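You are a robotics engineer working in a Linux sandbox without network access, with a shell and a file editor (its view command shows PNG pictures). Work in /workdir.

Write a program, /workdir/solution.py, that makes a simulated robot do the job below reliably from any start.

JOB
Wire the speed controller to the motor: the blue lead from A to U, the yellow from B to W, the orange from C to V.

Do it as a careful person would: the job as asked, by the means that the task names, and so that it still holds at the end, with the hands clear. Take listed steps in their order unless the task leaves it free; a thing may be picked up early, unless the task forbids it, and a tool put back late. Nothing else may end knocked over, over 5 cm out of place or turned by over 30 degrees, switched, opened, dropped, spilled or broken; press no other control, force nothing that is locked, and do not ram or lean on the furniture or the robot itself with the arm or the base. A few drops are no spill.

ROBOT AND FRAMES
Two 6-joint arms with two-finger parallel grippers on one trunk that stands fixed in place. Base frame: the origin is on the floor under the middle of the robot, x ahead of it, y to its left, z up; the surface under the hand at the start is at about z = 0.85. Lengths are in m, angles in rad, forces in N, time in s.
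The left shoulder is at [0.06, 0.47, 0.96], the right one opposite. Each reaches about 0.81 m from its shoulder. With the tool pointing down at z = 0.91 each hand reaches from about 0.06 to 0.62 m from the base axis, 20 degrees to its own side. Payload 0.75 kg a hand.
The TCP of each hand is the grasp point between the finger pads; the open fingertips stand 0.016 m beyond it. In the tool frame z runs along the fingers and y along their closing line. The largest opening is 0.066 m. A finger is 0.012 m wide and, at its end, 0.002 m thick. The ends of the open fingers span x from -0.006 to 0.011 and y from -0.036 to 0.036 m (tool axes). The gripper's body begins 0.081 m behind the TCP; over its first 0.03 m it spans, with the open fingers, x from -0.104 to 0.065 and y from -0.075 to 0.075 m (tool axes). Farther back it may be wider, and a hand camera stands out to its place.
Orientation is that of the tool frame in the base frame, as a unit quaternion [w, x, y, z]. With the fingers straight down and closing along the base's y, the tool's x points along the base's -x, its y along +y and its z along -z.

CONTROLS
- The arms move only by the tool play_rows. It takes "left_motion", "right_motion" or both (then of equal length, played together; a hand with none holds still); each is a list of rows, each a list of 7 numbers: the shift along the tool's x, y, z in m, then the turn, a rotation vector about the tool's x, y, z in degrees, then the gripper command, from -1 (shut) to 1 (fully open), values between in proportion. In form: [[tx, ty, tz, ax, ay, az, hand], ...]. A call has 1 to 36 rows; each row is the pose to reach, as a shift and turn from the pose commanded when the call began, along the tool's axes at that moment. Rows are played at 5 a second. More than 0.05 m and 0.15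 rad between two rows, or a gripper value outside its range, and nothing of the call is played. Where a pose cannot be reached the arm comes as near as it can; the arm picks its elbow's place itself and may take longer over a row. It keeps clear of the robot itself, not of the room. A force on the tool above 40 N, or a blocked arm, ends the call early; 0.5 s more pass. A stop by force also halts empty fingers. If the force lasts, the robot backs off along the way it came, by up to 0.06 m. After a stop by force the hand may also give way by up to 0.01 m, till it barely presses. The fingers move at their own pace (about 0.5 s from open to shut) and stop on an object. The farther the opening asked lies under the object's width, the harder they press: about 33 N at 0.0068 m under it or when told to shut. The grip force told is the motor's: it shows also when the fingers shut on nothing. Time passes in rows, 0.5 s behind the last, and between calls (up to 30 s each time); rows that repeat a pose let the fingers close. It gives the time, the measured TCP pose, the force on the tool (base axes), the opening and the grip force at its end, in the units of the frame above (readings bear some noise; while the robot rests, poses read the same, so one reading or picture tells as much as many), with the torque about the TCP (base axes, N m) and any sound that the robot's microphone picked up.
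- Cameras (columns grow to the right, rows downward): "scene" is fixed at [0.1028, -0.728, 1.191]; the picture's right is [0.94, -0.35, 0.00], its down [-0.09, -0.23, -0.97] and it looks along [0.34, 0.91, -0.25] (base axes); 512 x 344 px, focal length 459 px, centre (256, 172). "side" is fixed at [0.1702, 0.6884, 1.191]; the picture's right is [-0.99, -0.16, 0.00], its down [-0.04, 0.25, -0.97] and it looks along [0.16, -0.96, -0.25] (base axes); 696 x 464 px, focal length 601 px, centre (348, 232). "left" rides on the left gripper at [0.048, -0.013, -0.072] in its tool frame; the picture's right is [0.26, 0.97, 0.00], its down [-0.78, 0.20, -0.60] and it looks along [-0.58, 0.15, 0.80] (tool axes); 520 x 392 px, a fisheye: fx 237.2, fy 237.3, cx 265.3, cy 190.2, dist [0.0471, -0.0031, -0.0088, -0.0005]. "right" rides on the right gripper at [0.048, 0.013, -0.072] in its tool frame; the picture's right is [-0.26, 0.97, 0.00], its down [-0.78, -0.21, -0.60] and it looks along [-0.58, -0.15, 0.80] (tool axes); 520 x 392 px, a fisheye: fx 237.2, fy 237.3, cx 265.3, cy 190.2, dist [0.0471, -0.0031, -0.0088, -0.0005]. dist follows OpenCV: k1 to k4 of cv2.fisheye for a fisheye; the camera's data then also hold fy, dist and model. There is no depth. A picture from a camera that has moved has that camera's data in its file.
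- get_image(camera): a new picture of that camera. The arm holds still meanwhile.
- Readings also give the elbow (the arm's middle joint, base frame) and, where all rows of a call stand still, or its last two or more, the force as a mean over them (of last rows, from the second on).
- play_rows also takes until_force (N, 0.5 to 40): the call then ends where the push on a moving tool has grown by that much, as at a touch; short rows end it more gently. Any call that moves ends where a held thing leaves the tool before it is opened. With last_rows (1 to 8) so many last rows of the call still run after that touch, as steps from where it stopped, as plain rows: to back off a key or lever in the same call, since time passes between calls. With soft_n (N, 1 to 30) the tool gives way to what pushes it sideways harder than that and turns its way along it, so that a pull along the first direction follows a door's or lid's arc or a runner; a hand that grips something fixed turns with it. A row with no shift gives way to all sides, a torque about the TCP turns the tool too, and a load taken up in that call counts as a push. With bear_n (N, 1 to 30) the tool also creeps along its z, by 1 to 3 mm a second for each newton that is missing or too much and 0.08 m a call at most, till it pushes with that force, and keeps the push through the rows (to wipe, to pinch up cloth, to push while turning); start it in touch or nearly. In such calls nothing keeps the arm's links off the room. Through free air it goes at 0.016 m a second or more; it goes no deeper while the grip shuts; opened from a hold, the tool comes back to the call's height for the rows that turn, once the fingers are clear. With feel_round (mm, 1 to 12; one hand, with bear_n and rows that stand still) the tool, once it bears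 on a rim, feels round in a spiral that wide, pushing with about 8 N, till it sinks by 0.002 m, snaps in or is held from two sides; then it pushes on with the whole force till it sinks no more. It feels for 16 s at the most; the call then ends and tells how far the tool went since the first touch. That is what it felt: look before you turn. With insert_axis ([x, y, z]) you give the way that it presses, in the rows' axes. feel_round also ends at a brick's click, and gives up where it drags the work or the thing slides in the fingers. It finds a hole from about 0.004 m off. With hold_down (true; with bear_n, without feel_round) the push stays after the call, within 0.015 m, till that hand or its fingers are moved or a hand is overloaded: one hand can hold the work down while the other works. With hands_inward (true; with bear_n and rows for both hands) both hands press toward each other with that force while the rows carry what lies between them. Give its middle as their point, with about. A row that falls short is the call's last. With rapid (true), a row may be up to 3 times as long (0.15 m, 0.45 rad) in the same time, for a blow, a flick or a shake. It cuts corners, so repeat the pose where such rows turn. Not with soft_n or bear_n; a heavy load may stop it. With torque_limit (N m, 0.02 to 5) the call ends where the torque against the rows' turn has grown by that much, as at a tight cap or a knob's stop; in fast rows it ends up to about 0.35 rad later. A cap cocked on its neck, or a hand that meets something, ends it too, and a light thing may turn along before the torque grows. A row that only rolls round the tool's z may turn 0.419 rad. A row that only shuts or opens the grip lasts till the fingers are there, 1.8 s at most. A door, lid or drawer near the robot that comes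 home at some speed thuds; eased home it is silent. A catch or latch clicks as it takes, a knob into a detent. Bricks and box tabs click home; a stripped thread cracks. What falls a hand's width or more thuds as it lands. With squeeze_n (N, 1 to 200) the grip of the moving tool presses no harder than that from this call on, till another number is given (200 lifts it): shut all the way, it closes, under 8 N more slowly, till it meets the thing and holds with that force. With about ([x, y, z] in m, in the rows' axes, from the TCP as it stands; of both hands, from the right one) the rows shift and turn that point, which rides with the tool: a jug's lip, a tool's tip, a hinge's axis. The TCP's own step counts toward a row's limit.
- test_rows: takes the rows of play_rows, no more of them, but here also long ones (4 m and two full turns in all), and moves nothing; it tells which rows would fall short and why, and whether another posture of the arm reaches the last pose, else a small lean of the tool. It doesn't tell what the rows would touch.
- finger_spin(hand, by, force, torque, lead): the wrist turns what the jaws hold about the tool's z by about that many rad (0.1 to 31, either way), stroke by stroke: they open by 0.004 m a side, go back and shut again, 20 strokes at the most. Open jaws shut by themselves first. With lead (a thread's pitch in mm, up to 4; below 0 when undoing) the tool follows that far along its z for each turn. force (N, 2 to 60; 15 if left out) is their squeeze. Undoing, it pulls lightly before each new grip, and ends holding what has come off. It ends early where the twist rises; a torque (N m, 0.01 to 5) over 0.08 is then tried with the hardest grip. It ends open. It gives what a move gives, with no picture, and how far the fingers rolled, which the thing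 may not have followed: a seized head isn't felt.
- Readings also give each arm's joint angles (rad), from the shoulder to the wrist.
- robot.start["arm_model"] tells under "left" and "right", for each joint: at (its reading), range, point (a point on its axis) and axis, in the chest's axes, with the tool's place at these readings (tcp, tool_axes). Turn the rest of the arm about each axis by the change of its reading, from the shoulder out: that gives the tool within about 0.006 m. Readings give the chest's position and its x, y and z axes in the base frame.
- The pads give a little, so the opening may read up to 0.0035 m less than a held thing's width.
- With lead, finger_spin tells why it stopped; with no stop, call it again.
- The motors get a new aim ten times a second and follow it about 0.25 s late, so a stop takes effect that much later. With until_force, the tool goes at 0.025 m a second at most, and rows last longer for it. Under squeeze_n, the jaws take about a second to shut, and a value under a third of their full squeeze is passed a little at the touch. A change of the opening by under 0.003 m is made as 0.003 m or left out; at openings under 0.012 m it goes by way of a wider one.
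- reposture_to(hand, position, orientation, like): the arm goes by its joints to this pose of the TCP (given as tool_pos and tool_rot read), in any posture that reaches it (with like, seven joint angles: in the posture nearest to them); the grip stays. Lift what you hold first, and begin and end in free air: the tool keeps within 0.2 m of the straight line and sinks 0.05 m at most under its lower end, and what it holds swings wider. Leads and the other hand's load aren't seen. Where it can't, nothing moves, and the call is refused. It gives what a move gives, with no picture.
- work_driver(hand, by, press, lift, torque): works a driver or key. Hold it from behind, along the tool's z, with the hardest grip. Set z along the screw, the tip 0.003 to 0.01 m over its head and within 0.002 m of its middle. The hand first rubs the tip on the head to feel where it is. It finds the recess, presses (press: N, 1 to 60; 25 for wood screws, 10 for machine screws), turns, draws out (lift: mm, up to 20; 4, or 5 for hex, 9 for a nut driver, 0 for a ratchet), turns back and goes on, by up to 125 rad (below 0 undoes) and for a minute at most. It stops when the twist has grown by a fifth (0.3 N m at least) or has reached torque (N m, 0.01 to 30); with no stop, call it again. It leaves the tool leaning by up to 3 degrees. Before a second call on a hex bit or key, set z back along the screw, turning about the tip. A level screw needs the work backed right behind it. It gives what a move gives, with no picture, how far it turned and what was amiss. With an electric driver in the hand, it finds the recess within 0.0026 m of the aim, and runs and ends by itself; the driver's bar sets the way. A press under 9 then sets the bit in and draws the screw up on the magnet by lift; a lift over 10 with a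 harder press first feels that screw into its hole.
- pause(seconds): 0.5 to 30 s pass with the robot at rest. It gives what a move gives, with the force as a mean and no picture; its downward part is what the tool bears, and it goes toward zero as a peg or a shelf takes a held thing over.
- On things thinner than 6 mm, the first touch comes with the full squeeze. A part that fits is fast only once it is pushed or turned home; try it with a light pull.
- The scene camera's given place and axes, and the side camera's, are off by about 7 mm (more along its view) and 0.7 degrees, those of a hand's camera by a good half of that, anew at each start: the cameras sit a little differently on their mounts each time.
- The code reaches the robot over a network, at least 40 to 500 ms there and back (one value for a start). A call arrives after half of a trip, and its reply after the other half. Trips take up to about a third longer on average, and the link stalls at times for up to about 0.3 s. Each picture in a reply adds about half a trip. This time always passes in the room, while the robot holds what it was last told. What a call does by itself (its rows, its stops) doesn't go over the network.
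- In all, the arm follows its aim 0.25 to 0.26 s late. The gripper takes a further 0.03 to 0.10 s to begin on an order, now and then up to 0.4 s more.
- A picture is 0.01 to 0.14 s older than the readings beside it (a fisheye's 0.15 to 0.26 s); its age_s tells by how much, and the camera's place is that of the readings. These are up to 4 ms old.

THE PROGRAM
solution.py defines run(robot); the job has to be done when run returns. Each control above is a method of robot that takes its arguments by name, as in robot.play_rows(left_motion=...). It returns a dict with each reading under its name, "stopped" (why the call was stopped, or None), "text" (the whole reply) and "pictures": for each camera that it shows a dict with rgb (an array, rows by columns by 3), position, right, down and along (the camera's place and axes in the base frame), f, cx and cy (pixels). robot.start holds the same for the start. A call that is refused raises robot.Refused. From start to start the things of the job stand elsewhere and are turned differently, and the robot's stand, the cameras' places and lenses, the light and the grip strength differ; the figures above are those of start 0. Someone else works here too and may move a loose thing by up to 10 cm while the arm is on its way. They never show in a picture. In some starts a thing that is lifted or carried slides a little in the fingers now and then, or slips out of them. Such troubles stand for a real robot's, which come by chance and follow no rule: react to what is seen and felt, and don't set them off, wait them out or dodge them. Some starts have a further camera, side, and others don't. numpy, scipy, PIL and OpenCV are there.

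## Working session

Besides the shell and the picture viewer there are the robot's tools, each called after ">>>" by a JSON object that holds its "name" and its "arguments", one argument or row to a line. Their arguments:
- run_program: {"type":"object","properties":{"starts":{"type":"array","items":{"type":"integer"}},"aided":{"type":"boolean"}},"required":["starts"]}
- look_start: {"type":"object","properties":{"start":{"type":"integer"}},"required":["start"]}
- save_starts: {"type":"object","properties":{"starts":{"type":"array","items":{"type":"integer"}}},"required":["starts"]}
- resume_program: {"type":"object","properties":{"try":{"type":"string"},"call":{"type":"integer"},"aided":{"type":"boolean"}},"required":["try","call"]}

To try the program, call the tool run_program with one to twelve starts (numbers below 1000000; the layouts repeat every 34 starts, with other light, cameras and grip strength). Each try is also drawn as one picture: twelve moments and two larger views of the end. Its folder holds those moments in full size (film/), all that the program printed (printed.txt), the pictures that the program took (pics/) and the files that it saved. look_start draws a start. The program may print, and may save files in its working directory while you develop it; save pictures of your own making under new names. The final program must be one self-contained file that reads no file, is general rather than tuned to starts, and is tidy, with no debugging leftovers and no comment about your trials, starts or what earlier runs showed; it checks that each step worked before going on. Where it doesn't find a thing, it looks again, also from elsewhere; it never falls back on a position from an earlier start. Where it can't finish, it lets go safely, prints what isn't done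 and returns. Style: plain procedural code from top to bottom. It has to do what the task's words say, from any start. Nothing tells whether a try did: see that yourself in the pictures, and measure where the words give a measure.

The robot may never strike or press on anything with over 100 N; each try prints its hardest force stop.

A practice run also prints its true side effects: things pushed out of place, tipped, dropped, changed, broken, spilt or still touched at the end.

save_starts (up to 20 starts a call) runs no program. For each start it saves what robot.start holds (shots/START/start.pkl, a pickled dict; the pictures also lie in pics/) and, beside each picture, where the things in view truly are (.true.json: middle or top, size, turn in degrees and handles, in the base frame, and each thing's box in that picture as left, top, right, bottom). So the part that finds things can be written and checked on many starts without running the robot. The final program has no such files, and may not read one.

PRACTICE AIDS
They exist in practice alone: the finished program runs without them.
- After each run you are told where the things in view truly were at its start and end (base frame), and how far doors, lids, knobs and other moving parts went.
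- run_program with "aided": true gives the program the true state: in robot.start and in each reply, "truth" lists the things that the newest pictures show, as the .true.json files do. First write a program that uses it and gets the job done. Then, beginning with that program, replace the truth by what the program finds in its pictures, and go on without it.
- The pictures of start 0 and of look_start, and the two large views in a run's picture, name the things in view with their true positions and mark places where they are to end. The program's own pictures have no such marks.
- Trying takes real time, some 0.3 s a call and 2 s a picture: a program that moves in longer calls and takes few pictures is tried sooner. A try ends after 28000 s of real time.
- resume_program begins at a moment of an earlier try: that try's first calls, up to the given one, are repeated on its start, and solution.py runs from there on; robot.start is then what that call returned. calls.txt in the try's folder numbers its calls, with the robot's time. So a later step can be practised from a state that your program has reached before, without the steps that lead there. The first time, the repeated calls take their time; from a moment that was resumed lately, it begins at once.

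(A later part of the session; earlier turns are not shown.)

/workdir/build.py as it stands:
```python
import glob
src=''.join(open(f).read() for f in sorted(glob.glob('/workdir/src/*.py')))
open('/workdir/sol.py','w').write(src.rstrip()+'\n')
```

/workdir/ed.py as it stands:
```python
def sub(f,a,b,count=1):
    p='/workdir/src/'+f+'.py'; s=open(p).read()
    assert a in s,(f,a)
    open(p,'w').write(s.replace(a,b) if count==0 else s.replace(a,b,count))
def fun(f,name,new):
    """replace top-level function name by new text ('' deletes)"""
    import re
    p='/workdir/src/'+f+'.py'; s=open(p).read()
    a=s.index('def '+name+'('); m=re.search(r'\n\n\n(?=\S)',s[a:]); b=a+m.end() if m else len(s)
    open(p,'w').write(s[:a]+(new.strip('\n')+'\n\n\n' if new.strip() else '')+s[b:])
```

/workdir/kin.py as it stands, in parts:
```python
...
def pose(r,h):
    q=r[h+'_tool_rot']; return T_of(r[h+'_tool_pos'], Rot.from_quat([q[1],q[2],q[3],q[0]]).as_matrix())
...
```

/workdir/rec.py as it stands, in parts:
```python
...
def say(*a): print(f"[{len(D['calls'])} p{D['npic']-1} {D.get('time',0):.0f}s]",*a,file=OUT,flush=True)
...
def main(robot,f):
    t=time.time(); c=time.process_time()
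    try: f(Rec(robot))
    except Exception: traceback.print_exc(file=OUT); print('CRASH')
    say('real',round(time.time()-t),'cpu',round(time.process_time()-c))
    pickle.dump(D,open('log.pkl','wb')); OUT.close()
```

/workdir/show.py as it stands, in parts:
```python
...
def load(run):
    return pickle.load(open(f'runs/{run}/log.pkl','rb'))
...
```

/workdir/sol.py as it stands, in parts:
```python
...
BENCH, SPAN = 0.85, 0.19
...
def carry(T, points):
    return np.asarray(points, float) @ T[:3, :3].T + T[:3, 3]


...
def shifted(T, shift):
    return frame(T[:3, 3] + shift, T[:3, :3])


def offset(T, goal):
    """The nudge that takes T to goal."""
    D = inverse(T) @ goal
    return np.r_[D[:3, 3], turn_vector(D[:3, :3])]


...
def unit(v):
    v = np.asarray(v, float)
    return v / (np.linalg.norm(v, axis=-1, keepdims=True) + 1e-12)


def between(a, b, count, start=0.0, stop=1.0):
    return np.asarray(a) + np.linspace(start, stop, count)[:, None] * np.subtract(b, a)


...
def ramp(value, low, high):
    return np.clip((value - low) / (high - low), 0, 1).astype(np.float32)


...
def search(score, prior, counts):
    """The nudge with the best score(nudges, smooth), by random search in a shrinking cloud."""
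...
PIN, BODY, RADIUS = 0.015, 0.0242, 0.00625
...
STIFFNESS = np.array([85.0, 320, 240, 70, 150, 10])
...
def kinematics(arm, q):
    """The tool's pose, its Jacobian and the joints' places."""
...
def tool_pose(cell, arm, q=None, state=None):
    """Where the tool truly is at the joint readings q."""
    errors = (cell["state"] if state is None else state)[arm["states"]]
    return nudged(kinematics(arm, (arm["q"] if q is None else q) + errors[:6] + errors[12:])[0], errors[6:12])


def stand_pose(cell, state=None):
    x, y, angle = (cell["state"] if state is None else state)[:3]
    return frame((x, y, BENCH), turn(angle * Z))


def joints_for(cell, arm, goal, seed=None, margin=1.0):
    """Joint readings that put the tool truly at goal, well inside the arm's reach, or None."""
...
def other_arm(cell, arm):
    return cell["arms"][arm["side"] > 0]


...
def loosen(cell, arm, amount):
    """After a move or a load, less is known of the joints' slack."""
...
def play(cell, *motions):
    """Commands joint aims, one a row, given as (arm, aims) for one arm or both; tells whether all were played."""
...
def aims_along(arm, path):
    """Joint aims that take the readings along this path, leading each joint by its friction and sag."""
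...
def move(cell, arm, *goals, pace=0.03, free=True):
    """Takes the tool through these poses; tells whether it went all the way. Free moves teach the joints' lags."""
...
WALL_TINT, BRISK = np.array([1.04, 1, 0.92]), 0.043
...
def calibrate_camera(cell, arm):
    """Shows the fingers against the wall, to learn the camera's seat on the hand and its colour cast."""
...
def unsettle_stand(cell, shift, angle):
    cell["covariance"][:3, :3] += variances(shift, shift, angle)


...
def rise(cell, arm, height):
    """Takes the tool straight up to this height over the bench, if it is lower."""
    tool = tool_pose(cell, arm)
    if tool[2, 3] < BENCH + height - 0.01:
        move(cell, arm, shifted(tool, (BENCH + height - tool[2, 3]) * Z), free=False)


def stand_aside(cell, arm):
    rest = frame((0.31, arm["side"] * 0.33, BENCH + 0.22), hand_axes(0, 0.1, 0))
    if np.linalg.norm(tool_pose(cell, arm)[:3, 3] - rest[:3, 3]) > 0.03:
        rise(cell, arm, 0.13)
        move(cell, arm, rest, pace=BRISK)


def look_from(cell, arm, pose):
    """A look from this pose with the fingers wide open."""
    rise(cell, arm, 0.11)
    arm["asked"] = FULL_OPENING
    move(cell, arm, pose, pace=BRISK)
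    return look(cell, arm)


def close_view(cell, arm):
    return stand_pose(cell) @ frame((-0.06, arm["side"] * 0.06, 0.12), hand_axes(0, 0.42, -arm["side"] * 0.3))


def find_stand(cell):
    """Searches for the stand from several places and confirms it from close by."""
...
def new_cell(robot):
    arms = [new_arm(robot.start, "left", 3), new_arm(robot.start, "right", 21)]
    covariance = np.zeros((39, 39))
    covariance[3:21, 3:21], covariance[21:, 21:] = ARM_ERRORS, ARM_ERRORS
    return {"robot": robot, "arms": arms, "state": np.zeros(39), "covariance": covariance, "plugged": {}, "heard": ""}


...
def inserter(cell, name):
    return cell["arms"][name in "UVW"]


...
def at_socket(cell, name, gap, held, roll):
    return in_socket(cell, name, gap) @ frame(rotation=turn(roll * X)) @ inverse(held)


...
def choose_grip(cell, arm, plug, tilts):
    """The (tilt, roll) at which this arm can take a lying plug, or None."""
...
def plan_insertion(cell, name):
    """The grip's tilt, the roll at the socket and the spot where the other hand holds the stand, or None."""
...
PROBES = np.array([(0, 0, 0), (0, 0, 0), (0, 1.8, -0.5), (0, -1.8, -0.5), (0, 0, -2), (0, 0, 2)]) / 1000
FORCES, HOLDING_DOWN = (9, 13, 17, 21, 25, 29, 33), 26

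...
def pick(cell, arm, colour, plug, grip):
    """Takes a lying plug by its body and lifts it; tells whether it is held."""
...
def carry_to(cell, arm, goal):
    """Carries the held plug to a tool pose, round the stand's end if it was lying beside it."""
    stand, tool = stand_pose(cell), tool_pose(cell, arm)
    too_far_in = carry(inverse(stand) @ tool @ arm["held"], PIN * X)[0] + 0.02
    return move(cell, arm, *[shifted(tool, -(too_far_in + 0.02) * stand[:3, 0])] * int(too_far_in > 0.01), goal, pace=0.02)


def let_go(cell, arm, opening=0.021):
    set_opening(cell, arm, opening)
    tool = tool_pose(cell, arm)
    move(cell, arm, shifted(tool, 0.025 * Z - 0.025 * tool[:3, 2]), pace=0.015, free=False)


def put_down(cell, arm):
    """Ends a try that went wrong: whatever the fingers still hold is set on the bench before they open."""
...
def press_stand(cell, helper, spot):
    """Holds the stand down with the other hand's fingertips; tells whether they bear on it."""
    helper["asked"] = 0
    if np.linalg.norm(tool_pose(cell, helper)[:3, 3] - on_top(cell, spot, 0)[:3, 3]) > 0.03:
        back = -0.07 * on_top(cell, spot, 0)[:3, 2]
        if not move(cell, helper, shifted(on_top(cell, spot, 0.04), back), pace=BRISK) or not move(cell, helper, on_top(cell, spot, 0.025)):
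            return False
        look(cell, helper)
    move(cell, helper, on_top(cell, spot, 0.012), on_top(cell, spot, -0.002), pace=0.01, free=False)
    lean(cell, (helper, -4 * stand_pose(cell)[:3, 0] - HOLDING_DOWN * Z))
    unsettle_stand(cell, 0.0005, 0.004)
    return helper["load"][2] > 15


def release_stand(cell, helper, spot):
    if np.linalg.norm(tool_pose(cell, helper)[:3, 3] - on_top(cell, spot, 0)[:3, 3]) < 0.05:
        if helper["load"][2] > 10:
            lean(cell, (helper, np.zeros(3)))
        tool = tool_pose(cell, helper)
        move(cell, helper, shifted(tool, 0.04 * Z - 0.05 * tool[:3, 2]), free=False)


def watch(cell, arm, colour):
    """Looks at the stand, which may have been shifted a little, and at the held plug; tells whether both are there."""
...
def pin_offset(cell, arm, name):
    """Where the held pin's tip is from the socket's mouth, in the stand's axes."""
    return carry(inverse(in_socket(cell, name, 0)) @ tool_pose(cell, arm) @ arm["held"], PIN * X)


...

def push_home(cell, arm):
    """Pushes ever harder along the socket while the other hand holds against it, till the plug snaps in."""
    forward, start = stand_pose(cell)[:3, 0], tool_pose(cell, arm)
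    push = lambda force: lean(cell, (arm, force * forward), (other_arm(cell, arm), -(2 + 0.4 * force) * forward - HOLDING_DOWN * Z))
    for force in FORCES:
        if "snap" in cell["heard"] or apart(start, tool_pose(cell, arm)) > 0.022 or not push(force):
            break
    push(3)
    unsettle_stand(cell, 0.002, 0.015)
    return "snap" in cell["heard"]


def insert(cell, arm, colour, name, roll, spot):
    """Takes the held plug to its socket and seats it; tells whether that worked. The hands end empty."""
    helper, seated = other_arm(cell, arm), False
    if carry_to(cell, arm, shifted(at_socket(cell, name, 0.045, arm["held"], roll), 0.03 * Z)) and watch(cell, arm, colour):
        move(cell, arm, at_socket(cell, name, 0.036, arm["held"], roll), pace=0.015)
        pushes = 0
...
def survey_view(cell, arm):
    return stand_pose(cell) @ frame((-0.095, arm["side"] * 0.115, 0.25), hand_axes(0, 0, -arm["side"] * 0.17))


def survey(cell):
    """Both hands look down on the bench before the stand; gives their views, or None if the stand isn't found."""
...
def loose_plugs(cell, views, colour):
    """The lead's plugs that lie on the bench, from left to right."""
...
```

```bash
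cd /workdir && for s in 0 7 20 25; do tail -1 runs/013_start$s/trace.txt; done; sed -n 1,62p runs/013_start0/trace.txt | cut -c1-210
```

```text
[829 p290 1168s] real 2151 cpu 98
[1133 p397 1721s] real 3229 cpu 122
[680 p237 1054s] real 1998 cpu 87
[351 p130 571s] real 1095 cpu 54
[5 p1 6s] camera left True [101.2 100.  106.8]
[10 p3 12s] camera right True [100.4 100.  100.3]
[15 p5 22s] find_stand True [460.1 -10.9  -3.3]
[25 p9 37s] SURVEY blue (-79,-115,8 -1d) (-77,-212,7 -3d) stand [454.9  -9.8   3.1]
[25 p9 37s]   pick right (-79,-115,8 -1d) (0.26, 0.0)
[38 p14 53s]     picked True [-1.3 -0.  -0.1  0.3 24.9  4.8] 0.0109
[38 p14 53s]   lay (-66,-10,6 34d)
[47 p16 68s] SURVEY blue (-70,-10,8 37d) (-76,-217,7 -29d) stand [454.9  -8.1  11.8]
[47 p16 68s]   pick right (-76,-217,7 -29d) (0.26, 0.0)
[60 p21 85s]     picked True [ -2.   -0.3   0.5   0.  -13.2   1.1] 0.0109
[60 p21 85s]   insert U 0.1 (0.04, -1.3, 0.6, 0.0)
[68 p23 100s]       press True [ 7.8 -3.7 30.2] [11.4 37.4 63. ]
[70 p24 102s]       tip [-6.8  1.  -1.8] [-6.7  1.  -1.6] sh 0.67 35 [-3.7 -4.4 -0.3]
[72 p25 103s]       tip [-5.2  1.4 -0.1] [-4.7  1.  -0.2] sh 0.73 36 [-4. -5. -1.]
[74 p26 106s]       tip [ 4.3 -0.  -1.8] [ 3.3 -0.4  0.4] sh 0.71 42 [-10.6  -9.    3.5]
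[77 p27 109s]       tip [-3.1 -0.2 -2.1] [-0.7 -1.  -1.7] sh 0.62 36 [-3.2 -5.4 -1. ]
[79 p28 111s]       tip [-2.3 -1.   0.1] [-0.8 -1.   1.1] sh 0.67 36 [-3.8 -5.  -0.7]
[81 p29 114s]       tip [1.5 0.  0. ] [ 3.2 -0.4 -0.3] sh 0.60 38 [-9.8 -9.1  2.4]
[84 p30 117s]       tip [-4.7  2.5 -0.6] [-2.8  2.  -0.3] sh 0.56 37 [-3.1 -4.9 -1. ]
[86 p31 119s]       tip [-2.7  7.8 -2.8] [-0.8  7.  -3.3] sh 0.52 37 [-9.1 -5.7  0.4]
[89 p32 122s]       tip [-6.8 -1.2  0.4] [-5.7 -2.   0.3] sh 0.62 36 [-3.1 -4.2 -0.3]
[91 p33 125s]       tip [ 2.  -0.1 -0.4] [ 3.3 -0.4  0.3] sh 0.62 38 [-10.8  -9.8   4. ]
[94 p34 128s]       tip [-3.   2.9 -1.8] [-0.8  2.  -2.3] sh 0.56 35 [-3.5 -4.2 -0.5]
[96 p35 130s]       tip [-4.3 -1.9 -5. ] [-2.8 -2.  -4.3] sh 0.62 32 [-3.3 -4.6 -0.4]
[98 p36 132s]       tip [-2.9 -1.2 -1.5] [-1.8 -1.  -2.3] sh 0.58 35 [-3.5 -4.8 -1.5]
[100 p37 134s]       tip [-2.3  1.8 -0.4] [-1.   1.2 -1.6] sh 0.75 32 [-14.5 -13.7   4.5]
[103 p38 138s]       tip [-4.6  1.4  3.5] [-3.8  1.   4.7] sh 0.88 38 [-5.  -4.  -0.5]
[105 p39 140s]       tip [-3.6 -0.4  1.7] [-2.8 -1.   2.7] sh 0.81 36 [-3.9 -4.7 -1.6]
[107 p40 142s]       tip [2.1 0.8 0.3] [ 3.2  0.  -0.3] sh 0.85 36 [-10.1  -9.7   1.9]
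[113 p40 154s]     seated False
[118 p42 161s] SURVEY blue (-52,-7,8 -18d) (-44,-45,8 10d) stand [454.6 -11.3  -3.7]
[118 p42 161s]   pick right (-44,-45,8 10d) (0.26, 0.0)
[125 p45 172s]       refind failed 0.003 0.44
[125 p45 172s]     picked False  0.0257
[132 p47 181s] SURVEY blue (-52,-6,8 -18d) (-44,-45,8 10d) stand [454.5 -10.7  -5.1]
[132 p47 181s]   pick right (-44,-45,8 10d) (0.26, 0.0)
[145 p52 199s]     picked True [-1.9 -0.   0.3  0.1  0.3  1.5] 0.0105
[145 p52 199s]   insert U 0.1 (0.04, -1.3, 0.6, 0.0)
[153 p54 212s]       press True [ 8.3 -3.2 31.7] [12.4 39.7 63.2]
[155 p55 214s]       tip [-4.4 -0.2 -1.6] [-4.7  0.6 -0.6] sh 0.67 35 [-3.7 -4.9 -1.6]
[157 p56 216s]       tip [-4.5 -0.9 -2. ] [-4.7 -1.  -0.7] sh 0.62 35 [-2.8 -4.9  0.6]
[159 p57 218s]       tip [-1.8  0.8  1.3] [-1.8  1.   1.7] sh 0.75 36 [-3.5 -5.1 -0.2]
[161 p58 221s]       tip [ 0.7  0.5 -1. ] [ 0.3  0.6 -0.6] sh 0.69 33 [-12.8 -11.1   4.2]
[164 p59 224s]       tip [-4.9  1.8 -0.3] [-4.7  1.6  0.4] sh 0.58 36 [-4.4 -4.3 -0.7]
[166 p60 226s]       tip [-4.  -0.3  0.2] [-3.7 -0.4  0.8] sh 0.56 36 [-4.8 -4.3 -1.1]
[168 p61 228s]       tip [ 3.4  0.1 -1. ] [ 3.3  0.  -0.2] sh 0.67 35 [-7.4 -8.   0.8]
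[171 p62 231s]       tip [-3.1  2.5 -1.3] [-1.7  2.  -1.2] sh 0.56 36 [-3.6 -5.1  0.3]
[173 p63 234s]       tip [-1.2  3.  -0.6] [-0.7  1.2 -0.7] sh 0.69 35 [-13.7 -13.    4.4]
[176 p64 237s]       tip [-5.4 -2.3 -0.1] [-4.7 -2.4 -1.2] sh 0.62 33 [-3.4 -3.8 -0.5]
[178 p65 240s]       tip [ 3.   0.4 -0. ] [ 3.3 -0.4  0.4] sh 0.85 35 [-10.   -8.9   2.8]
[181 p66 243s]       tip [-2.8 -1.6 -2.3] [-1.7 -2.  -4.2] sh 0.58 32 [-5.3 -3.9 -1.3]
[183 p67 245s]       tip [-4.9 -0.2 -1.8] [-2.7  0.  -3.7] sh 0.62 33 [-4.4 -3.5 -0.5]
[185 p68 248s]       tip [-3.6  7.6 -4.6] [-1.7  7.  -6.2] sh 0.69 34 [-11.4  -7.1   0.5]
[188 p69 251s]       tip [-4.4 -0.8  2.5] [-3.8 -1.   3.7] sh 0.62 37 [-2.9 -3.4 -1.3]
[190 p70 254s]       tip [-0.6  1.4  0.1] [0.3 1.6 0.3] sh 0.73 36 [-13.6 -13.3   3.2]
[196 p70 265s]     seated False
[201 p72 273s] SURVEY blue (-51,-6,8 -17d) (-45,-42,8 12d) stand [454.4 -10.9  -6.6]
[201 p72 273s]   pick right (-45,-42,8 12d) (0.26, 0.0)
[214 p77 289s]     picked True [-0.5 -0.  -0.3  0.1 42.6  1.5] 0.0105
[214 p77 289s]   insert U 0.1 (0.04, -1.3, 0.6, 0.0)
[222 p79 303s]       press True [ 6.4 -3.9 26. ] [13.  38.3 63.4]
[224 p80 304s]       tip [-5.8 -1.8 -1.6] [-6.9 -0.4  1. ] sh 0.67 33 [-3.4 -4.2 -0.8]
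```

```bash
cd /workdir && sed -n 4,26p runs/013_start25/trace.txt | cut -c1-200; grep -h "push" runs/013_start*/trace.txt | cut -c1-330 | head -12
```

```text
[21 p7 34s]       move failed right (-95,-115,250 180d) look_from
[24 p9 37s] SURVEY blue (-58,-89,10 -35d) (-111,-168,7 -38d) stand [502.5  48.   19.6]
[24 p9 37s]   pick right (-58,-89,10 -35d) (0.26, 0.0)
[37 p14 56s]     picked True [  1.   -0.6   0.6  -0.  -37.3  -0.1] 0.0106
[37 p14 56s]   lay (-112,4,6 1d)
[41 p14 66s]       move failed right (-135,4,110 -178d) rise
[41 p14 66s]       move failed right (-95,-115,250 180d) look_from
[44 p16 68s] SURVEY blue (-110,9,10 12d) (-110,-167,7 -35d) stand [498.6  42.3   4.2]
[44 p16 68s]   pick right (-110,-167,7 -35d) (0.26, 0.0)
[57 p21 87s]     picked True [ -1.6  -0.7   0.7  -0.1 -42.1  -2.4] 0.0106
[57 p21 87s]   insert U 0.1 (0.04, -1.3, 0.6, 0.0)
[65 p23 104s]       press True [10.3 -4.6 30. ] [13.2 38.4 63.3]
[67 p24 106s]       tip [-5.6 -0.9  0.8] [-5.6  0.1  1. ] sh 0.88 32 [-3.5 -5.   0.3]
[69 p25 110s]       tip [-0.4  1.4  1.1] [-0.6  1.1 -0.3] sh 0.75 30 [-13.8 -14.3   2.5]
[72 p26 116s]       tip [-2.8  0.4  0.1] [-2.6 -0.4 -0.4] sh 0.90 31 [-4.4 -4.9 -1. ]
[72 p26 116s]       move failed right (-20,-51,49 180d) enter
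[73 p27 116s]       tip [-2.8  0.5  0.1] [-2.6 -0.4 -0.4] sh 0.90 32 [-4.4 -4.9 -1. ]
[74 p27 119s]       move failed right (-35,-49,50 180d) enter
[79 p27 130s]     seated False
[80 p27 132s]       move failed right (-95,-115,250 180d) look_from
[83 p29 137s] SURVEY blue (-107,18,8 25d) (-50,-44,12 27d) stand [499.8  39.6  12.6]
[83 p29 137s]   pick right (-50,-44,12 27d) (0.26, 0.0)
[96 p34 156s]     picked True [-1.7 -0.3 -0.5 -0.3 54.  -3.6] 0.0108
[684 p243 926s]       push False [ 2.1 -0.6  1. ]F[-6.4  2.  -7.1] [ 5.8 -1.5  3.3]F[-10.1   0.7  -8.5] [ 6.3 -1.6  3.6]F[-14.4   0.7  -9.8] [ 6.8 -1.8  3.8]F[-19.8  -1.8  -9.9] [ 7.3 -1.8  4. ]F[-21.    1.  -10.8] [ 7.5 -1.8  4. ]F[-23.6   0.7 -10.3] [ 8.  -2.1  4.1]F[-0.2 -1.8  1.5] [ 8.1 -2.   4.3]F[ -1.    3.  -11.8]
[702 p248 954s]       push False [-0.7  0.3  0.5]F[-4.7 -1.2 -6.9] [-0.4  0.2  1.1]F[-8.8 -1.4 -7.1] [ 0.4 -0.3  2. ]F[-10.5   0.7  -9.7] [ 0.3 -0.4  2.3]F[-13.    2.8 -10.3] [ 0.5 -0.6  2.5]F[-18.5   0.  -11.3] [ 1.  -0.6  3. ]F[-20.2   1.1 -14.1] [ 1.4 -0.9  3.2]F[-2.2 -2.   0.9] [ 1.4 -1.   3.4]F[  2.    3.4 -10.6]
[775 p272 1063s]       push False [1.6 0.4 1. ]F[-11.4   5.2  -7.6] [2.  0.4 1.4]F[-17.1   5.   -9.3] [2.2 0.4 1.6]F[-19.4   4.3  -9.5] [2.7 0.4 1.7]F[-18.7   1.5  -8.5] [3.3 0.4 1.8]F[-27.7   7.6 -11.4] [ 3.1 -0.   2.3]F[ 0.6 -1.1  6. ] [ 3.5 -0.1  2.2]F[-4.4  1.3  0.7]
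[558 p192 839s]       push False [ 2.6 -0.8  1.1]F[-7.3 -0.4 -5.1] [ 4.3 -1.4  1.6]F[-11.7   0.6  -6.4] [ 4.8 -1.6  1.7]F[-16.6  -1.2  -8.7] [ 5.6 -1.7  1.8]F[-18.5  -1.7 -10.6] [ 6.1 -1.9  1.9]F[-23.7   0.5  -8.7] [ 6.  -1.8  2.1]F[-26.1  -1.4 -11.8] [ 7.1 -1.8  2.8]F[-3.3 -2.6  2.9] [ 7.1 -1.7  2.8]F[-4.  -0.2 -7.5]
[89 p30 134s]       push True [ 1.5 -0.8  0.7]F[-7.1  2.4 -6.1] [ 4.7 -1.1  2.1]F[-9.   1.9 -4.9] [ 4.8 -1.1  2.3]F[-17.4  -4.7  -6.6] [ 4.9 -1.1  2.5]F[-19.1  -0.6  -4.9] [12.1 -2.1  4.2]F[-15.8   3.5  -7.1] [12.5 -1.6  3.2]F[-1.   5.4 -1.6]
[690 p241 1037s]       push False [0.3 0.5 0.7]F[-11.5   3.9  -5. ] [0.5 0.6 1.1]F[-14.3   0.3  -7. ] [0.7 0.9 1.5]F[-17.    1.5 -10.9] [1.  1.1 1.7]F[-21.    0.6 -10.2] [1.  1.1 1.9]F[-23.4  -1.5 -12.8] [1.2 1.2 2. ]F[-25.9   0.7 -12.9] [0.8 0.1 1.8]F[-3.5  1.6  4.3] [0.6 0.3 2. ]F[ -2.5  -2.4 -10.7]
[704 p244 1060s]       push False [-0.1  0.3  0.7]F[ -8.7  -1.  -11.9] [-0.2  0.5  1.1]F[-10.    0.4 -11.7] [-0.3  0.9  1.6]F[-12.2  -2.3 -14.3] [-0.3  1.2  1.9]F[-15.9  -1.5 -14.9] [-0.3  1.5  2.1]F[-18.4  -4.1 -18.7] [-0.1  1.4  2.2]F[-20.3  -3.7 -20.3] [2.  1.8 2.3]F[-0.7 -0.7  0.9] [1.9 2.  2.5]F[  1.6  -5.6 -15.3]
```

```bash
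cd /workdir && for s in 0 7 20; do grep -B1 -A1 "push " runs/013_start$s/trace.txt | grep -v "^--" | cut -c1-105 | head -20; done; python3 - <<'E'
import re,glob,numpy as np
R=[]
for f in sorted(glob.glob('/workdir/runs/013*/trace.txt')):
    prev=None
    for l in open(f):
        if 'insert ' in l: name=l.split('insert ')[1][0]
        m=re.search(r'tip \[(.*?)\] \[(.*?)\] sh .* \[(.*?)\]',l)
        if not m: prev=None; continue
        e,t,F=[np.array(g.split(),float) for g in m.groups()]; c=int(l[1:].split()[0])
        if prev and c-prev[0]==2 and (t[0]>2 or F[0]<-7): R.append((name,prev[2],t,F))
        prev=(c,e,t)
np.set_printoptions(precision=1,suppress=True,linewidth=200)
for n in 'ABCUVW':
    d=np.array([r[2][0] for r in R if r[0]==n])
    if len(d): print(n,len(d),np.histogram(d,[-5,-1.2,0,1,2.5,4,6,8,12])[0])
for side in ('ABC','UVW'):
    print(side,'in  ',*[f"({r[1][1]:.0f},{r[1][2]:.0f})" for r in R if r[0] in side and r[2][0]>2.5][:40])
    print(side,'miss',*[f"({r[1][1]:.0f},{r[1][2]:.0f})" for r in R if r[0] in side and r[2][0]<=2.5][:40])
E
grep -h "refind failed\|not held\|move failed" runs/013*/trace.txt | sed 's/^\[[^]]*\] *//' | awk '{print $1,$2,$3,($1=="move"?$NF:"")}' | sort | uniq -c
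```

```text
[683 p243 924s]    !! play_rows stopped in row 3 (right hand): the arm was blocked; the commanded pose is
[684 p243 926s]       push False [ 2.1 -0.6  1. ]F[-6.4  2.  -7.1] [ 5.8 -1.5  3.3]F[-10.1   0.7  -8.5] [
[688 p245 931s]       tip [ 7.4 -2.6  4.9] [10.7 -0.1  0.2] sh 0.62 115 [ 1.2 -1.  -9. ]
[701 p248 952s]    !! play_rows stopped in row 3 (right hand): the arm was blocked; the commanded pose is
[702 p248 954s]       push False [-0.7  0.3  0.5]F[-4.7 -1.2 -6.9] [-0.4  0.2  1.1]F[-8.8 -1.4 -7.1] [ 0.
[703 p248 957s]    !! play_rows stopped in row 8 (right hand): the held thing left the tool; the commande
[774 p272 1061s]    !! play_rows stopped in row 3 (left hand): the arm was blocked; the commanded pose is
[775 p272 1063s]       push False [1.6 0.4 1. ]F[-11.4   5.2  -7.6] [2.  0.4 1.4]F[-17.1   5.   -9.3] [2.
[779 p274 1067s]       tip [-2.6 -3.  -2.9] [-2.1 -2.3 -2.2] sh 0.96 45 [-4.6  5.4 -0.1]
[83 p30 124s]       tip [ 5.3  0.1 -0.1] [2.2 0.6 0.5] sh 0.52 27 [-5.8 -7.9  0.4]
[89 p30 134s]       push True [ 1.5 -0.8  0.7]F[-7.1  2.4 -6.1] [ 4.7 -1.1  2.1]F[-9.   1.9 -4.9] [ 4.8 -
[93 p30 142s]     seated True
[689 p241 1035s]    !! play_rows stopped in row 3 (left hand): the arm was blocked; the commanded pose is
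[690 p241 1037s]       push False [0.3 0.5 0.7]F[-11.5   3.9  -5. ] [0.5 0.6 1.1]F[-14.3   0.3  -7. ] [0.
[694 p243 1042s]       tip [5.1 0.7 0.9] [ 5.7  0.5 -0.7] sh 0.94 89 [  7.3  -7.4 -14.7]
[703 p244 1057s]    !! play_rows stopped in row 3 (left hand): the arm was blocked; the commanded pose is
[704 p244 1060s]       push False [-0.1  0.3  0.7]F[ -8.7  -1.  -11.9] [-0.2  0.5  1.1]F[-10.    0.4 -11.
[709 p244 1071s]     seated False
[557 p192 837s]    !! play_rows stopped in row 3 (right hand): the arm was blocked; the commanded pose is
[558 p192 839s]       push False [ 2.6 -0.8  1.1]F[-7.3 -0.4 -5.1] [ 4.3 -1.4  1.6]F[-11.7   0.6  -6.4] [
[562 p194 844s]       tip [ 6.5 -3.6  8. ] [ 8.8 -0.6  0.2] sh 0.73 114 [-0.9 -2.9 -3.5]
A 24 [ 8 14  2  0  0  0  0  0]
B 67 [20 35  6  1  2  3  0  0]
C 20 [ 1 11  3  0  3  1  1  0]
U 40 [ 8  7  3 11 11  0  0  0]
V 45 [ 8  5  7  4 13  2  0  6]
ABC in   (2,-2) (3,1) (-0,1) (0,1) (-1,2) (3,-2) (-1,-1) (0,-1)
ABC miss (0,1) (1,-0) (3,-1) (-1,-2) (0,-2) (0,0) (-1,-1) (-1,-2) (3,-1) (-1,-3) (0,-3) (2,1) (0,-1) (0,-1) (2,-2) (-2,-2) (0,-2) (1,4) (-1,1) (1,0) (2,-2) (-2,-2) (0,-3) (-1,1) (0,-0) (1,-2) (-2,-2) (0,-3) (1,1) (-1,0) (1,0) (-4,0) (-0,-0) (1,-1) (2,-2) (2,-3) (-2,-0) (-0,-1) (-0,0) (-1,-0)
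UVW in   (1,-0) (-1,1) (-2,0) (-1,3) (-0,1) (-2,-1) (-2,1) (-0,0) (0,0) (0,0) (-0,-0) (1,-0) (-1,0) (-1,0) (-1,0) (2,0) (2,0) (1,2) (0,0) (-2,2) (-1,2) (-3,-1) (2,1) (0,3) (1,-0) (-4,-0) (-2,4) (-2,3) (-0,1) (-1,1) (0,-3) (-2,3)
UVW miss (2,-0) (-1,-2) (1,2) (2,-1) (0,-4) (-1,4) (1,2) (-1,0) (-0,-0) (-3,1) (0,-1) (-1,4) (-1,-2) (2,-2) (-2,1) (-0,-3) (1,3) (1,1) (-0,-0) (1,-1) (-1,-1) (0,-2) (0,3) (1,-3) (0,1) (0,0) (1,-2) (-2,-0) (-1,2) (0,0) (-1,-1) (-2,-3) (-2,-3) (-1,-1) (2,-3) (0,-2) (-0,1) (-2,-0) (-2,-1) (0,-3)
      3 move failed right enter
      2 move failed right let_go
     12 move failed right look_from
      2 move failed right put_down
      3 move failed right rise
      1 not held 0.46 
      5 refind failed 0.003 
      1 refind failed 0.004 
      9 refind failed 0.012 
```

```bash
cd /workdir && grep -n "move failed" runs/013*/trace.txt | cut -c1-110 | head -8; python3 - <<'E'
import sol,show,numpy as np
from sol import *
np.set_printoptions(precision=3,suppress=True,linewidth=200)
D=show.load('013_start25')
cell=D['cells'][1][3]; arm=cell['arms'][1]
print(arm['range'].T); print(cell['state'][arm['states']])
print(arm['q'],tool_pose(cell,arm)[:3,3],joints_for(cell,arm,survey_view(cell,arm),margin=0))
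for i in (19,20,21,39,40,41): 
    n,k,r=D['calls'][i]; print(i,n,list(k),r.get('right_joint angles'),r.get('right_tool_pos'),r.get('stopped'),r['text'][:200] if n=='play_rows' and i in(20,40) else '')
E
grep -h "refind failed" runs/013*/trace.txt | cut -c1-80
```

```text
runs/013_start0/trace.txt:213:[703 p248 957s]       move failed right (-60,-96,24 169d) put_down
runs/013_start0/trace.txt:256:[817 p287 1128s]       move failed right (-82,24,136 42d) let_go
runs/013_start0/trace.txt:257:[817 p287 1128s]       move failed right (-92,26,110 42d) rise
runs/013_start0/trace.txt:262:[827 p290 1159s]       move failed right (-82,24,137 43d) let_go
runs/013_start0/trace.txt:263:[827 p290 1159s]       move failed right (-91,27,130 43d) rise
runs/013_start20/trace.txt:186:[605 p212 939s]       move failed right (-60,-88,24 168d) put_down
runs/013_start25/trace.txt:4:[21 p7 34s]       move failed right (-95,-115,250 180d) look_from
runs/013_start25/trace.txt:9:[41 p14 66s]       move failed right (-135,4,110 -178d) rise
[[-3.054 -1.815  0.035 -3.054 -1.833 -3.054]
 [ 3.054  1.222  3.107  3.054  2.199  3.054]]
[ 0.016 -0.003 -0.004 -0.014  0.011  0.     0.001 -0.002 -0.002 -0.025 -0.015 -0.001  0.    -0.    -0.    -0.002 -0.002 -0.   ]
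[ 1.099  1.012  0.423 -0.218  1.615  1.066] [0.364 0.047 0.92 ] None
19 play_rows ['right_motion'] [0.935, 0.543, 0.0, 1.173, -0.206, 0.955, 1.079] [0.4396, -0.0116, 0.968] None 
20 get_image ['camera'] None None None 
21 get_image ['camera'] None None None 
39 play_rows ['right_motion'] [1.089, 1.007, 0.0, 0.588, -0.215, 1.45, 1.1] [0.3776, 0.0464, 0.8688] None 
40 play_rows ['right_motion'] [1.098, 1.012, 0.0, 0.424, -0.218, 1.613, 1.066] [0.3722, 0.0455, 0.9147] None time: 65.5
left_tool_pos: [0.3077, 0.3284, 1.0663]
left_tool_rot: [0.06, 0.008, 0.998, 0.0]
left_force: [1.8, -1.3, 0.3]
left_ft_torque: [-0.01, 0.04, 0.0]
left_grip_width: 0.066
left_gripper_force: 0
41 get_image ['camera'] None None None 
[125 p45 172s]       refind failed 0.003 0.44
[277 p100 373s]       refind failed 0.003 0.44
[713 p251 976s]       refind failed 0.012 0.23
[722 p254 992s]       refind failed 0.012 0.23
[816 p287 1127s]       refind failed 0.012 0.29
[826 p290 1157s]       refind failed 0.012 0.33
[121 p43 181s]       refind failed 0.003 0.48
[133 p47 201s]       refind failed 0.004 0.5
[324 p113 482s]       refind failed 0.012 0.35
[333 p116 497s]       refind failed 0.012 0.5
[342 p119 511s]       refind failed 0.012 0.38
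[351 p122 525s]       refind failed 0.012 0.4
[360 p125 540s]       refind failed 0.012 0.5
[154 p55 256s]       refind failed 0.003 0.35
[167 p60 274s]       refind failed 0.003 0.5
```

```bash
cd /workdir && python3 - <<'E'
from ed import *
fun('e_arms','lean','''
def bend(arm, q, force):
    """How far beyond q the soft joints have to be commanded to push with this force."""
    return kinematics(arm, q)[1][:3].T @ force / STIFFNESS


def lean(cell, *pushes):
    """Has each (arm, joint readings, force) push from there, leading the joints' friction along the force."""
    aims, count = [], 0
    for arm, q, force in pushes:
        rising = np.clip(0.5 + np.linalg.solve(kinematics(arm, q)[1], np.r_[unit(force), 0, 0, 0]), 0, 1)
        aim = q + bend(arm, q, force) - rising * arm["lags"][0] - (1 - rising) * arm["lags"][1]
        aims.append(np.clip(aim, arm["range"][:, 0] + 0.1, arm["range"][:, 1] - 0.1))
        way = offset(arm["command"], kinematics(arm, aims[-1])[0])
        count = max(count, int(max(np.linalg.norm(way[:3]) / 0.008, np.linalg.norm(way[3:]) / 0.1)) + 2)
        loosen(cell, arm, 0.15)
    return play(cell, *[(push[0], [*between(push[0]["aim"], aim, count)[1:], aim]) for push, aim in zip(pushes, aims)])


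def glide(cell, arm, goals, force):
    """Takes the tool through these close poses, one a row, while it pushes with this force."""
    path = [joints_for(cell, arm, goal, arm["q"], margin=0) for goal in goals]
    if any(q is None for q in path):
        return False
    aims = np.array(aims_along(arm, path))
    return play(cell, (arm, aims + ramp(np.arange(len(aims)), -1, 3)[:, None] * bend(arm, path[0], force)))


def within_reach(cell, arm, pose):
    """This pose, drawn toward the arm's shoulder as far as it takes to reach it."""
    inward = unit((carry(arm["chest"], arm["points"][0]) - pose[:3, 3]) * (1, 1, 0))
    for distance in np.arange(0, 0.2, 0.01):
        if joints_for(cell, arm, shifted(pose, distance * inward), margin=0.4) is not None:
            return shifted(pose, distance * inward)
    return pose
''')
sub('f_looking','move(cell, arm, shifted(tool, (BENCH + height - tool[2, 3]) * Z), free=False)','move(cell, arm, within_reach(cell, arm, shifted(tool, (BENCH + height - tool[2, 3]) * Z)), free=False)')
sub('f_looking','    move(cell, arm, pose, pace=BRISK)\n','    move(cell, arm, within_reach(cell, arm, pose), pace=BRISK)\n')
sub('h_handling','lean(cell, (helper, -4 *','lean(cell, (helper, helper["q"], -4 *')
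sub('h_handling','lean(cell, (helper, np.zeros(3)))','lean(cell, (helper, helper["q"], np.zeros(3)))')
fun('h_handling','push_home','''
def push_home(cell, arm):
    """Pushes ever harder along the socket while the other hand holds against it, till the plug snaps in."""
    helper, forward = other_arm(cell, arm), stand_pose(cell)[:3, 0]
    start, holding = tool_pose(cell, arm), helper["q"]
    def push(force):
        travel = (tool_pose(cell, arm) - start)[:3, 3] @ forward
        q = joints_for(cell, arm, shifted(start, (travel + 0.001) * forward), arm["q"], margin=0)
        against = -(2 + 0.4 * force) * forward - HOLDING_DOWN * Z
        return q is not None and lean(cell, (arm, q, force * forward), (helper, holding, against)) and travel < 0.022
    for force in FORCES:
        if "snap" in cell["heard"] or not push(force):
            break
    push(2)
    unsettle_stand(cell, 0.002, 0.015)
    return "snap" in cell["heard"]
''')
sub('h_handling','FORCES, HOLDING_DOWN = (9, 13, 17, 21, 25, 29, 33), 26','FORCES, HOLDING_DOWN = (6, 9, 12, 15, 18, 21, 24, 27), 26')
E
python3 build.py; cat > solution.py <<'E'
import sys
sys.path.insert(0,'/workdir')
import rec, sol, numpy as np
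from sol import *
def stroke(cell,arm,colour,name,roll,amp,force,dz):
    s=-arm['side']
    goal=lambda tip: shifted(at_socket(cell,name,PIN,arm['held'],roll),stand_pose(cell)[:3,:3]@np.array(tip)/1000)
    move(cell,arm,goal((-13,-3*s,dz)),goal((-4,-3*s,dz)),pace=0.008); sol.watch(cell,arm,colour)
    rec.say('   trial',name,'amp',amp,'F',force,'dz',dz); sol.pin_offset(cell,arm,name)
    n=32 if amp else 14
    sol.glide(cell,arm,[goal((0,s*(-4+9*k/n),dz+amp*np.sin(k*np.pi/4))) for k in range(n+1)],force*stand_pose(cell)[:3,0])
    sol.watch(cell,arm,colour); tip=sol.pin_offset(cell,arm,name)
    return tip[0]-s*tip[1]>-0.0005
def back(cell,arm):
    sol.lean(cell,(arm,arm['q'],np.zeros(3)))
    move(cell,arm,shifted(tool_pose(cell,arm),-0.014*stand_pose(cell)[:3,0]),pace=0.008,free=False)
def exp(robot):
    cell=new_cell(robot)
    assert all(sol.calibrate_camera(cell,arm) for arm in cell['arms']) and sol.find_stand(cell)
    for arm in cell['arms']:
        stand_aside(cell,other_arm(cell,arm)); look_from(cell,arm,close_view(cell,arm))
    for name in 'CV':
        views=survey(cell); plugs=sol.loose_plugs(cell,views,'orange'); plug=plugs[0]
        arm=inserter(cell,name); plan=plan_insertion(cell,name); grip=choose_grip(cell,arm,plug,plan[:1]); roll,spot=plan[1:]
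        for _ in range(2):
            if sol.pick(cell,arm,'orange',plug,grip): break
            put_down(cell,arm)
        else: continue
        carry_to(cell,arm,shifted(at_socket(cell,name,0.045,arm['held'],roll),0.03*Z)); sol.watch(cell,arm,'orange')
        move(cell,arm,at_socket(cell,name,0.036,arm['held'],roll),pace=0.015); sol.press_stand(cell,other_arm(cell,arm),spot)
        for amp,force,dz in ((0,4,0),(1.8,4,0),(0,4,1.5),(1.8,4,1.5),(0,4,-1.5),(1.8,4,-1.5),(1.8,7,0),(0,7,0)):
            stroke(cell,arm,'orange',name,roll,amp,force,dz); back(cell,arm)
        for _ in range(3):
            cell['heard']=''
            if stroke(cell,arm,'orange',name,roll,1.8,4,0):
                ok=sol.push_home(cell,arm); sol.watch(cell,arm,'orange'); sol.pin_offset(cell,arm,name)
                if ok: cell['plugged'][name]='orange'; break
            back(cell,arm)
        let_go(cell,arm); release_stand(cell,other_arm(cell,arm),spot)
def run(robot): rec.main(robot,exp)
E
```

```text
(no output)
```

>>> {"name": "run_program", "arguments": {
  "starts": [0,7,20,3],
  "aided": true
}}

```text
start 0: the program ran to its end; ended at 347 s after 206 calls; force stops 0; side effects: none; picture: runs/014_start0/film.png
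truly, at the start (base frame, m): yellow lead middle [0.298, 0.137, 0.853]; yellow plug middle [0.385, 0.169, 0.856], turned -101.0 degrees; yellow plug middle [0.366, 0.075, 0.856], turned -101.0 degrees; orange lead middle [0.288, -0.045, 0.853]; orange plug middle [0.366, 0.003, 0.856], turned -90.0 degrees; orange plug middle [0.366, -0.093, 0.856], turned -90.0 degrees; blue lead middle [0.289, -0.179, 0.853]; blue plug middle [0.367, -0.13, 0.856], turned -89.0 degrees; blue plug middle [0.369, -0.226, 0.856], turned -89.0 degrees; motor test stand middle [0.487, -0.015, 0.883], turned -90.0 degrees; receiver switch middle [0.563, -0.096, 0.873], slid to 0.0 (shut 0.0, open 0.01); servo test board middle [0.595, -0.14, 0.872], turned -84.0 degrees; servo arm middle [0.627, -0.182, 0.899], turned to -0.0 degrees (shut -50.0, open 50.0)
truly, at the end (base frame, m): yellow lead middle [0.298, 0.137, 0.853]; yellow plug middle [0.385, 0.169, 0.856], turned -101.0 degrees; yellow plug middle [0.366, 0.075, 0.856], turned -101.0 degrees; orange lead middle [0.371, -0.032, 0.873]; orange plug middle [0.445, 0.035, 0.882], turned -90.0 degrees; orange plug middle [0.445, -0.101, 0.882], turned -90.0 degrees; blue lead middle [0.289, -0.179, 0.853]; blue plug middle [0.367, -0.13, 0.856], turned -89.0 degrees; blue plug middle [0.369, -0.226, 0.856], turned -89.0 degrees; motor test stand middle [0.487, -0.015, 0.883], turned -90.0 degrees; receiver switch middle [0.563, -0.096, 0.873], slid to 0.0 (shut 0.0, open 0.01); servo test board middle [0.595, -0.14, 0.872], turned -84.0 degrees; servo arm middle [0.627, -0.182, 0.899], turned to -0.0 degrees (shut -50.0, open 50.0); tester button middle [0.717, -0.037, 0.89], slid to -0.0 (shut 0.0, open 0.003); battery tester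 middle [0.75, 0.0, 0.872], turned -94.0 degrees; spare battery pack middle [0.77, -0.188, 0.864], turned -87.0 degrees
truly, parts that move: receiver switch slides from 0 (shut) to 10 (open) mm: 0 at the start, 0 to 0 on the way, 0 at the end; servo arm turns from -50 (shut) to 50 (open) degrees: -0 at the start, -0 to -0 on the way, -0 at the end; tester button slides from 0 (shut) to 3 (open) mm: -0 at the start, -0 to -0 on the way, -0 at the end

start 7: the program ran to its end; ended at 267 s after 151 calls; force stops 0; side effects: none; picture: runs/014_start7/film.png
truly, at the start (base frame, m): yellow lead middle [0.254, 0.234, 0.853]; yellow plug middle [0.346, 0.226, 0.856], turned -127.0 degrees; yellow plug middle [0.289, 0.149, 0.856], turned -127.0 degrees; orange lead middle [0.241, 0.013, 0.853]; orange plug middle [0.319, 0.061, 0.856], turned -90.0 degrees; orange plug middle [0.319, -0.035, 0.856], turned -90.0 degrees; blue lead middle [0.266, -0.116, 0.853]; blue plug middle [0.347, -0.071, 0.856], turned -92.0 degrees; blue plug middle [0.343, -0.167, 0.856], turned -92.0 degrees; motor test stand middle [0.437, 0.035, 0.883], turned -90.0 degrees; cover screw middle [0.499, 0.388, 0.854], turned 3.0 degrees; receiver switch middle [0.513, -0.046, 0.873], slid to 0.0 (shut 0.0, open 0.01); cover screw middle [0.511, 0.388, 0.854], turned 3.0 degrees; servo test board middle [0.545, -0.09, 0.872], turned -84.0 degrees; spares tray middle [0.54, 0.415, 0.857], turned -87.0 degrees; servo arm middle [0.577, -0.132, 0.899], turned to -0.0 degrees (shut -50.0, open 50.0)
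truly, at the end (base frame, m): yellow lead middle [0.254, 0.234, 0.853]; yellow plug middle [0.346, 0.226, 0.856], turned -127.0 degrees; yellow plug middle [0.289, 0.149, 0.856], turned -127.0 degrees; orange lead middle [0.283, 0.05, 0.861]; orange plug middle [0.386, 0.085, 0.881], turned -90.0 degrees; orange plug middle [0.321, -0.036, 0.856], turned -119.0 degrees; blue lead middle [0.266, -0.116, 0.853]; blue plug middle [0.347, -0.071, 0.856], turned -92.0 degrees; blue plug middle [0.343, -0.167, 0.856], turned -92.0 degrees; motor test stand middle [0.437, 0.035, 0.883], turned -90.0 degrees; cover screw middle [0.499, 0.388, 0.854], turned 3.0 degrees; cover screw middle [0.511, 0.388, 0.854], turned 3.0 degrees; receiver switch middle [0.513, -0.046, 0.873], slid to 0.0 (shut 0.0, open 0.01); cover screw middle [0.523, 0.389, 0.854], turned 3.0 degrees; spares tray middle [0.54, 0.415, 0.857], turned -87.0 degrees; servo test board middle [0.545, -0.09, 0.872], turned -84.0 degrees
truly, parts that move: receiver switch slides from 0 (shut) to 10 (open) mm: 0 at the start, 0 to 0 on the way, 0 at the end; servo arm turns from -50 (shut) to 50 (open) degrees: -0 at the start, -0 to -0 on the way, -0 at the end; tester button slides from 0 (shut) to 3 (open) mm: -0 at the start, -0 to -0 on the way, -0 at the end
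CRASH

start 20: the program ran to its end; ended at 404 s after 226 calls; force stops 0; side effects: none; picture: runs/014_start20/film.png
truly, at the start (base frame, m): yellow lead middle [0.241, 0.105, 0.853]; yellow plug middle [0.303, 0.173, 0.856], turned -74.0 degrees; yellow plug middle [0.33, 0.081, 0.856], turned -74.0 degrees; orange lead middle [0.257, -0.058, 0.853]; orange plug middle [0.327, 0.001, 0.856], turned -81.0 degrees; orange plug middle [0.342, -0.094, 0.856], turned -81.0 degrees; blue lead middle [0.24, -0.191, 0.853]; blue plug middle [0.314, -0.136, 0.856], turned -85.0 degrees; blue plug middle [0.323, -0.232, 0.856], turned -85.0 degrees; motor test stand middle [0.434, -0.047, 0.883], turned -90.0 degrees; receiver switch middle [0.513, -0.096, 0.873], slid to 0.0 (shut 0.0, open 0.01); servo arm middle [0.577, -0.182, 0.899], turned to -0.0 degrees (shut -50.0, open 50.0); servo test board middle [0.545, -0.14, 0.872], turned -84.0 degrees; cover screw middle [0.487, 0.337, 0.854], turned 3.0 degrees; cover screw middle [0.499, 0.338, 0.854], turned 3.0 degrees; cover screw middle [0.523, 0.339, 0.854], turned 3.0 degrees
truly, at the end (base frame, m): yellow lead middle [0.241, 0.105, 0.853]; yellow plug middle [0.303, 0.173, 0.856], turned -74.0 degrees; yellow plug middle [0.33, 0.081, 0.856], turned -74.0 degrees; orange lead middle [0.294, -0.127, 0.879]; orange plug middle [0.392, -0.133, 0.882], turned -90.0 degrees; orange plug middle [0.346, -0.106, 0.856], turned -62.0 degrees; blue lead middle [0.24, -0.191, 0.853]; blue plug middle [0.314, -0.136, 0.856], turned -85.0 degrees; blue plug middle [0.323, -0.232, 0.856], turned -85.0 degrees; motor test stand middle [0.434, -0.047, 0.883], turned -90.0 degrees; receiver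 switch middle [0.513, -0.096, 0.873], slid to 0.0 (shut 0.0, open 0.01); servo test board middle [0.545, -0.14, 0.872], turned -84.0 degrees; servo arm middle [0.577, -0.182, 0.899], turned to -0.0 degrees (shut -50.0, open 50.0); tester button middle [0.667, -0.037, 0.89], slid to -0.0 (shut 0.0, open 0.003); battery tester middle [0.7, 0.0, 0.872], turned -94.0 degrees; spare battery pack middle [0.72, -0.188, 0.864], turned -87.0 degrees
truly, parts that move: receiver switch slides from 0 (shut) to 10 (open) mm: 0 at the start, 0 to 0 on the way, 0 at the end; servo arm turns from -50 (shut) to 50 (open) degrees: -0 at the start, -0 to -0 on the way, -0 at the end; tester button slides from 0 (shut) to 3 (open) mm: -0 at the start, -0 to -0 on the way, -0 at the end

start 3: the program ran to its end; ended at 438 s after 229 calls; force stops 0; side effects: none; picture: runs/014_start3/film.png
truly, at the start (base frame, m): yellow lead middle [0.299, 0.135, 0.853]; yellow plug middle [0.364, 0.2, 0.856], turned -77.0 degrees; yellow plug middle [0.386, 0.106, 0.856], turned -77.0 degrees; orange lead middle [0.288, -0.063, 0.853]; orange plug middle [0.329, 0.02, 0.856], turned -58.0 degrees; orange plug middle [0.38, -0.062, 0.856], turned -58.0 degrees; blue lead middle [0.32, -0.156, 0.853]; blue plug middle [0.401, -0.112, 0.856], turned -93.0 degrees; blue plug middle [0.396, -0.208, 0.856], turned -93.0 degrees; motor test stand middle [0.478, 0.019, 0.883], turned -89.0 degrees; receiver switch middle [0.563, -0.096, 0.873], slid to 0.0 (shut 0.0, open 0.01); servo test board middle [0.595, -0.14, 0.872], turned -84.0 degrees; servo arm middle [0.627, -0.182, 0.899], turned to -0.0 degrees (shut -50.0, open 50.0)
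truly, at the end (base frame, m): yellow lead middle [0.299, 0.135, 0.853]; yellow plug middle [0.364, 0.2, 0.856], turned -77.0 degrees; yellow plug middle [0.386, 0.106, 0.856], turned -77.0 degrees; orange lead middle [0.363, -0.001, 0.873]; orange plug middle [0.436, 0.068, 0.882], turned -88.0 degrees; orange plug middle [0.439, -0.068, 0.882], turned -89.0 degrees; blue lead middle [0.32, -0.156, 0.853]; blue plug middle [0.401, -0.112, 0.856], turned -93.0 degrees; blue plug middle [0.396, -0.208, 0.856], turned -93.0 degrees; motor test stand middle [0.478, 0.019, 0.883], turned -89.0 degrees; receiver switch middle [0.563, -0.096, 0.873], slid to 0.0 (shut 0.0, open 0.01); servo test board middle [0.595, -0.14, 0.872], turned -84.0 degrees; servo arm middle [0.627, -0.182, 0.899], turned to -0.0 degrees (shut -50.0, open 50.0); tester button middle [0.717, -0.037, 0.89], slid to -0.0 (shut 0.0, open 0.003); battery tester middle [0.75, 0.0, 0.872], turned -94.0 degrees; spare battery pack middle [0.77, -0.187, 0.864], turned -87.0 degrees
truly, parts that move: receiver switch slides from 0 (shut) to 10 (open) mm: 0 at the start, 0 to 0 on the way, 0 at the end; servo arm turns from -50 (shut) to 50 (open) degrees: -0 at the start, -0 to -0 on the way, -0 at the end; tester button slides from 0 (shut) to 3 (open) mm: -0 at the start, -0 to -0 on the way, -0 at the end
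```

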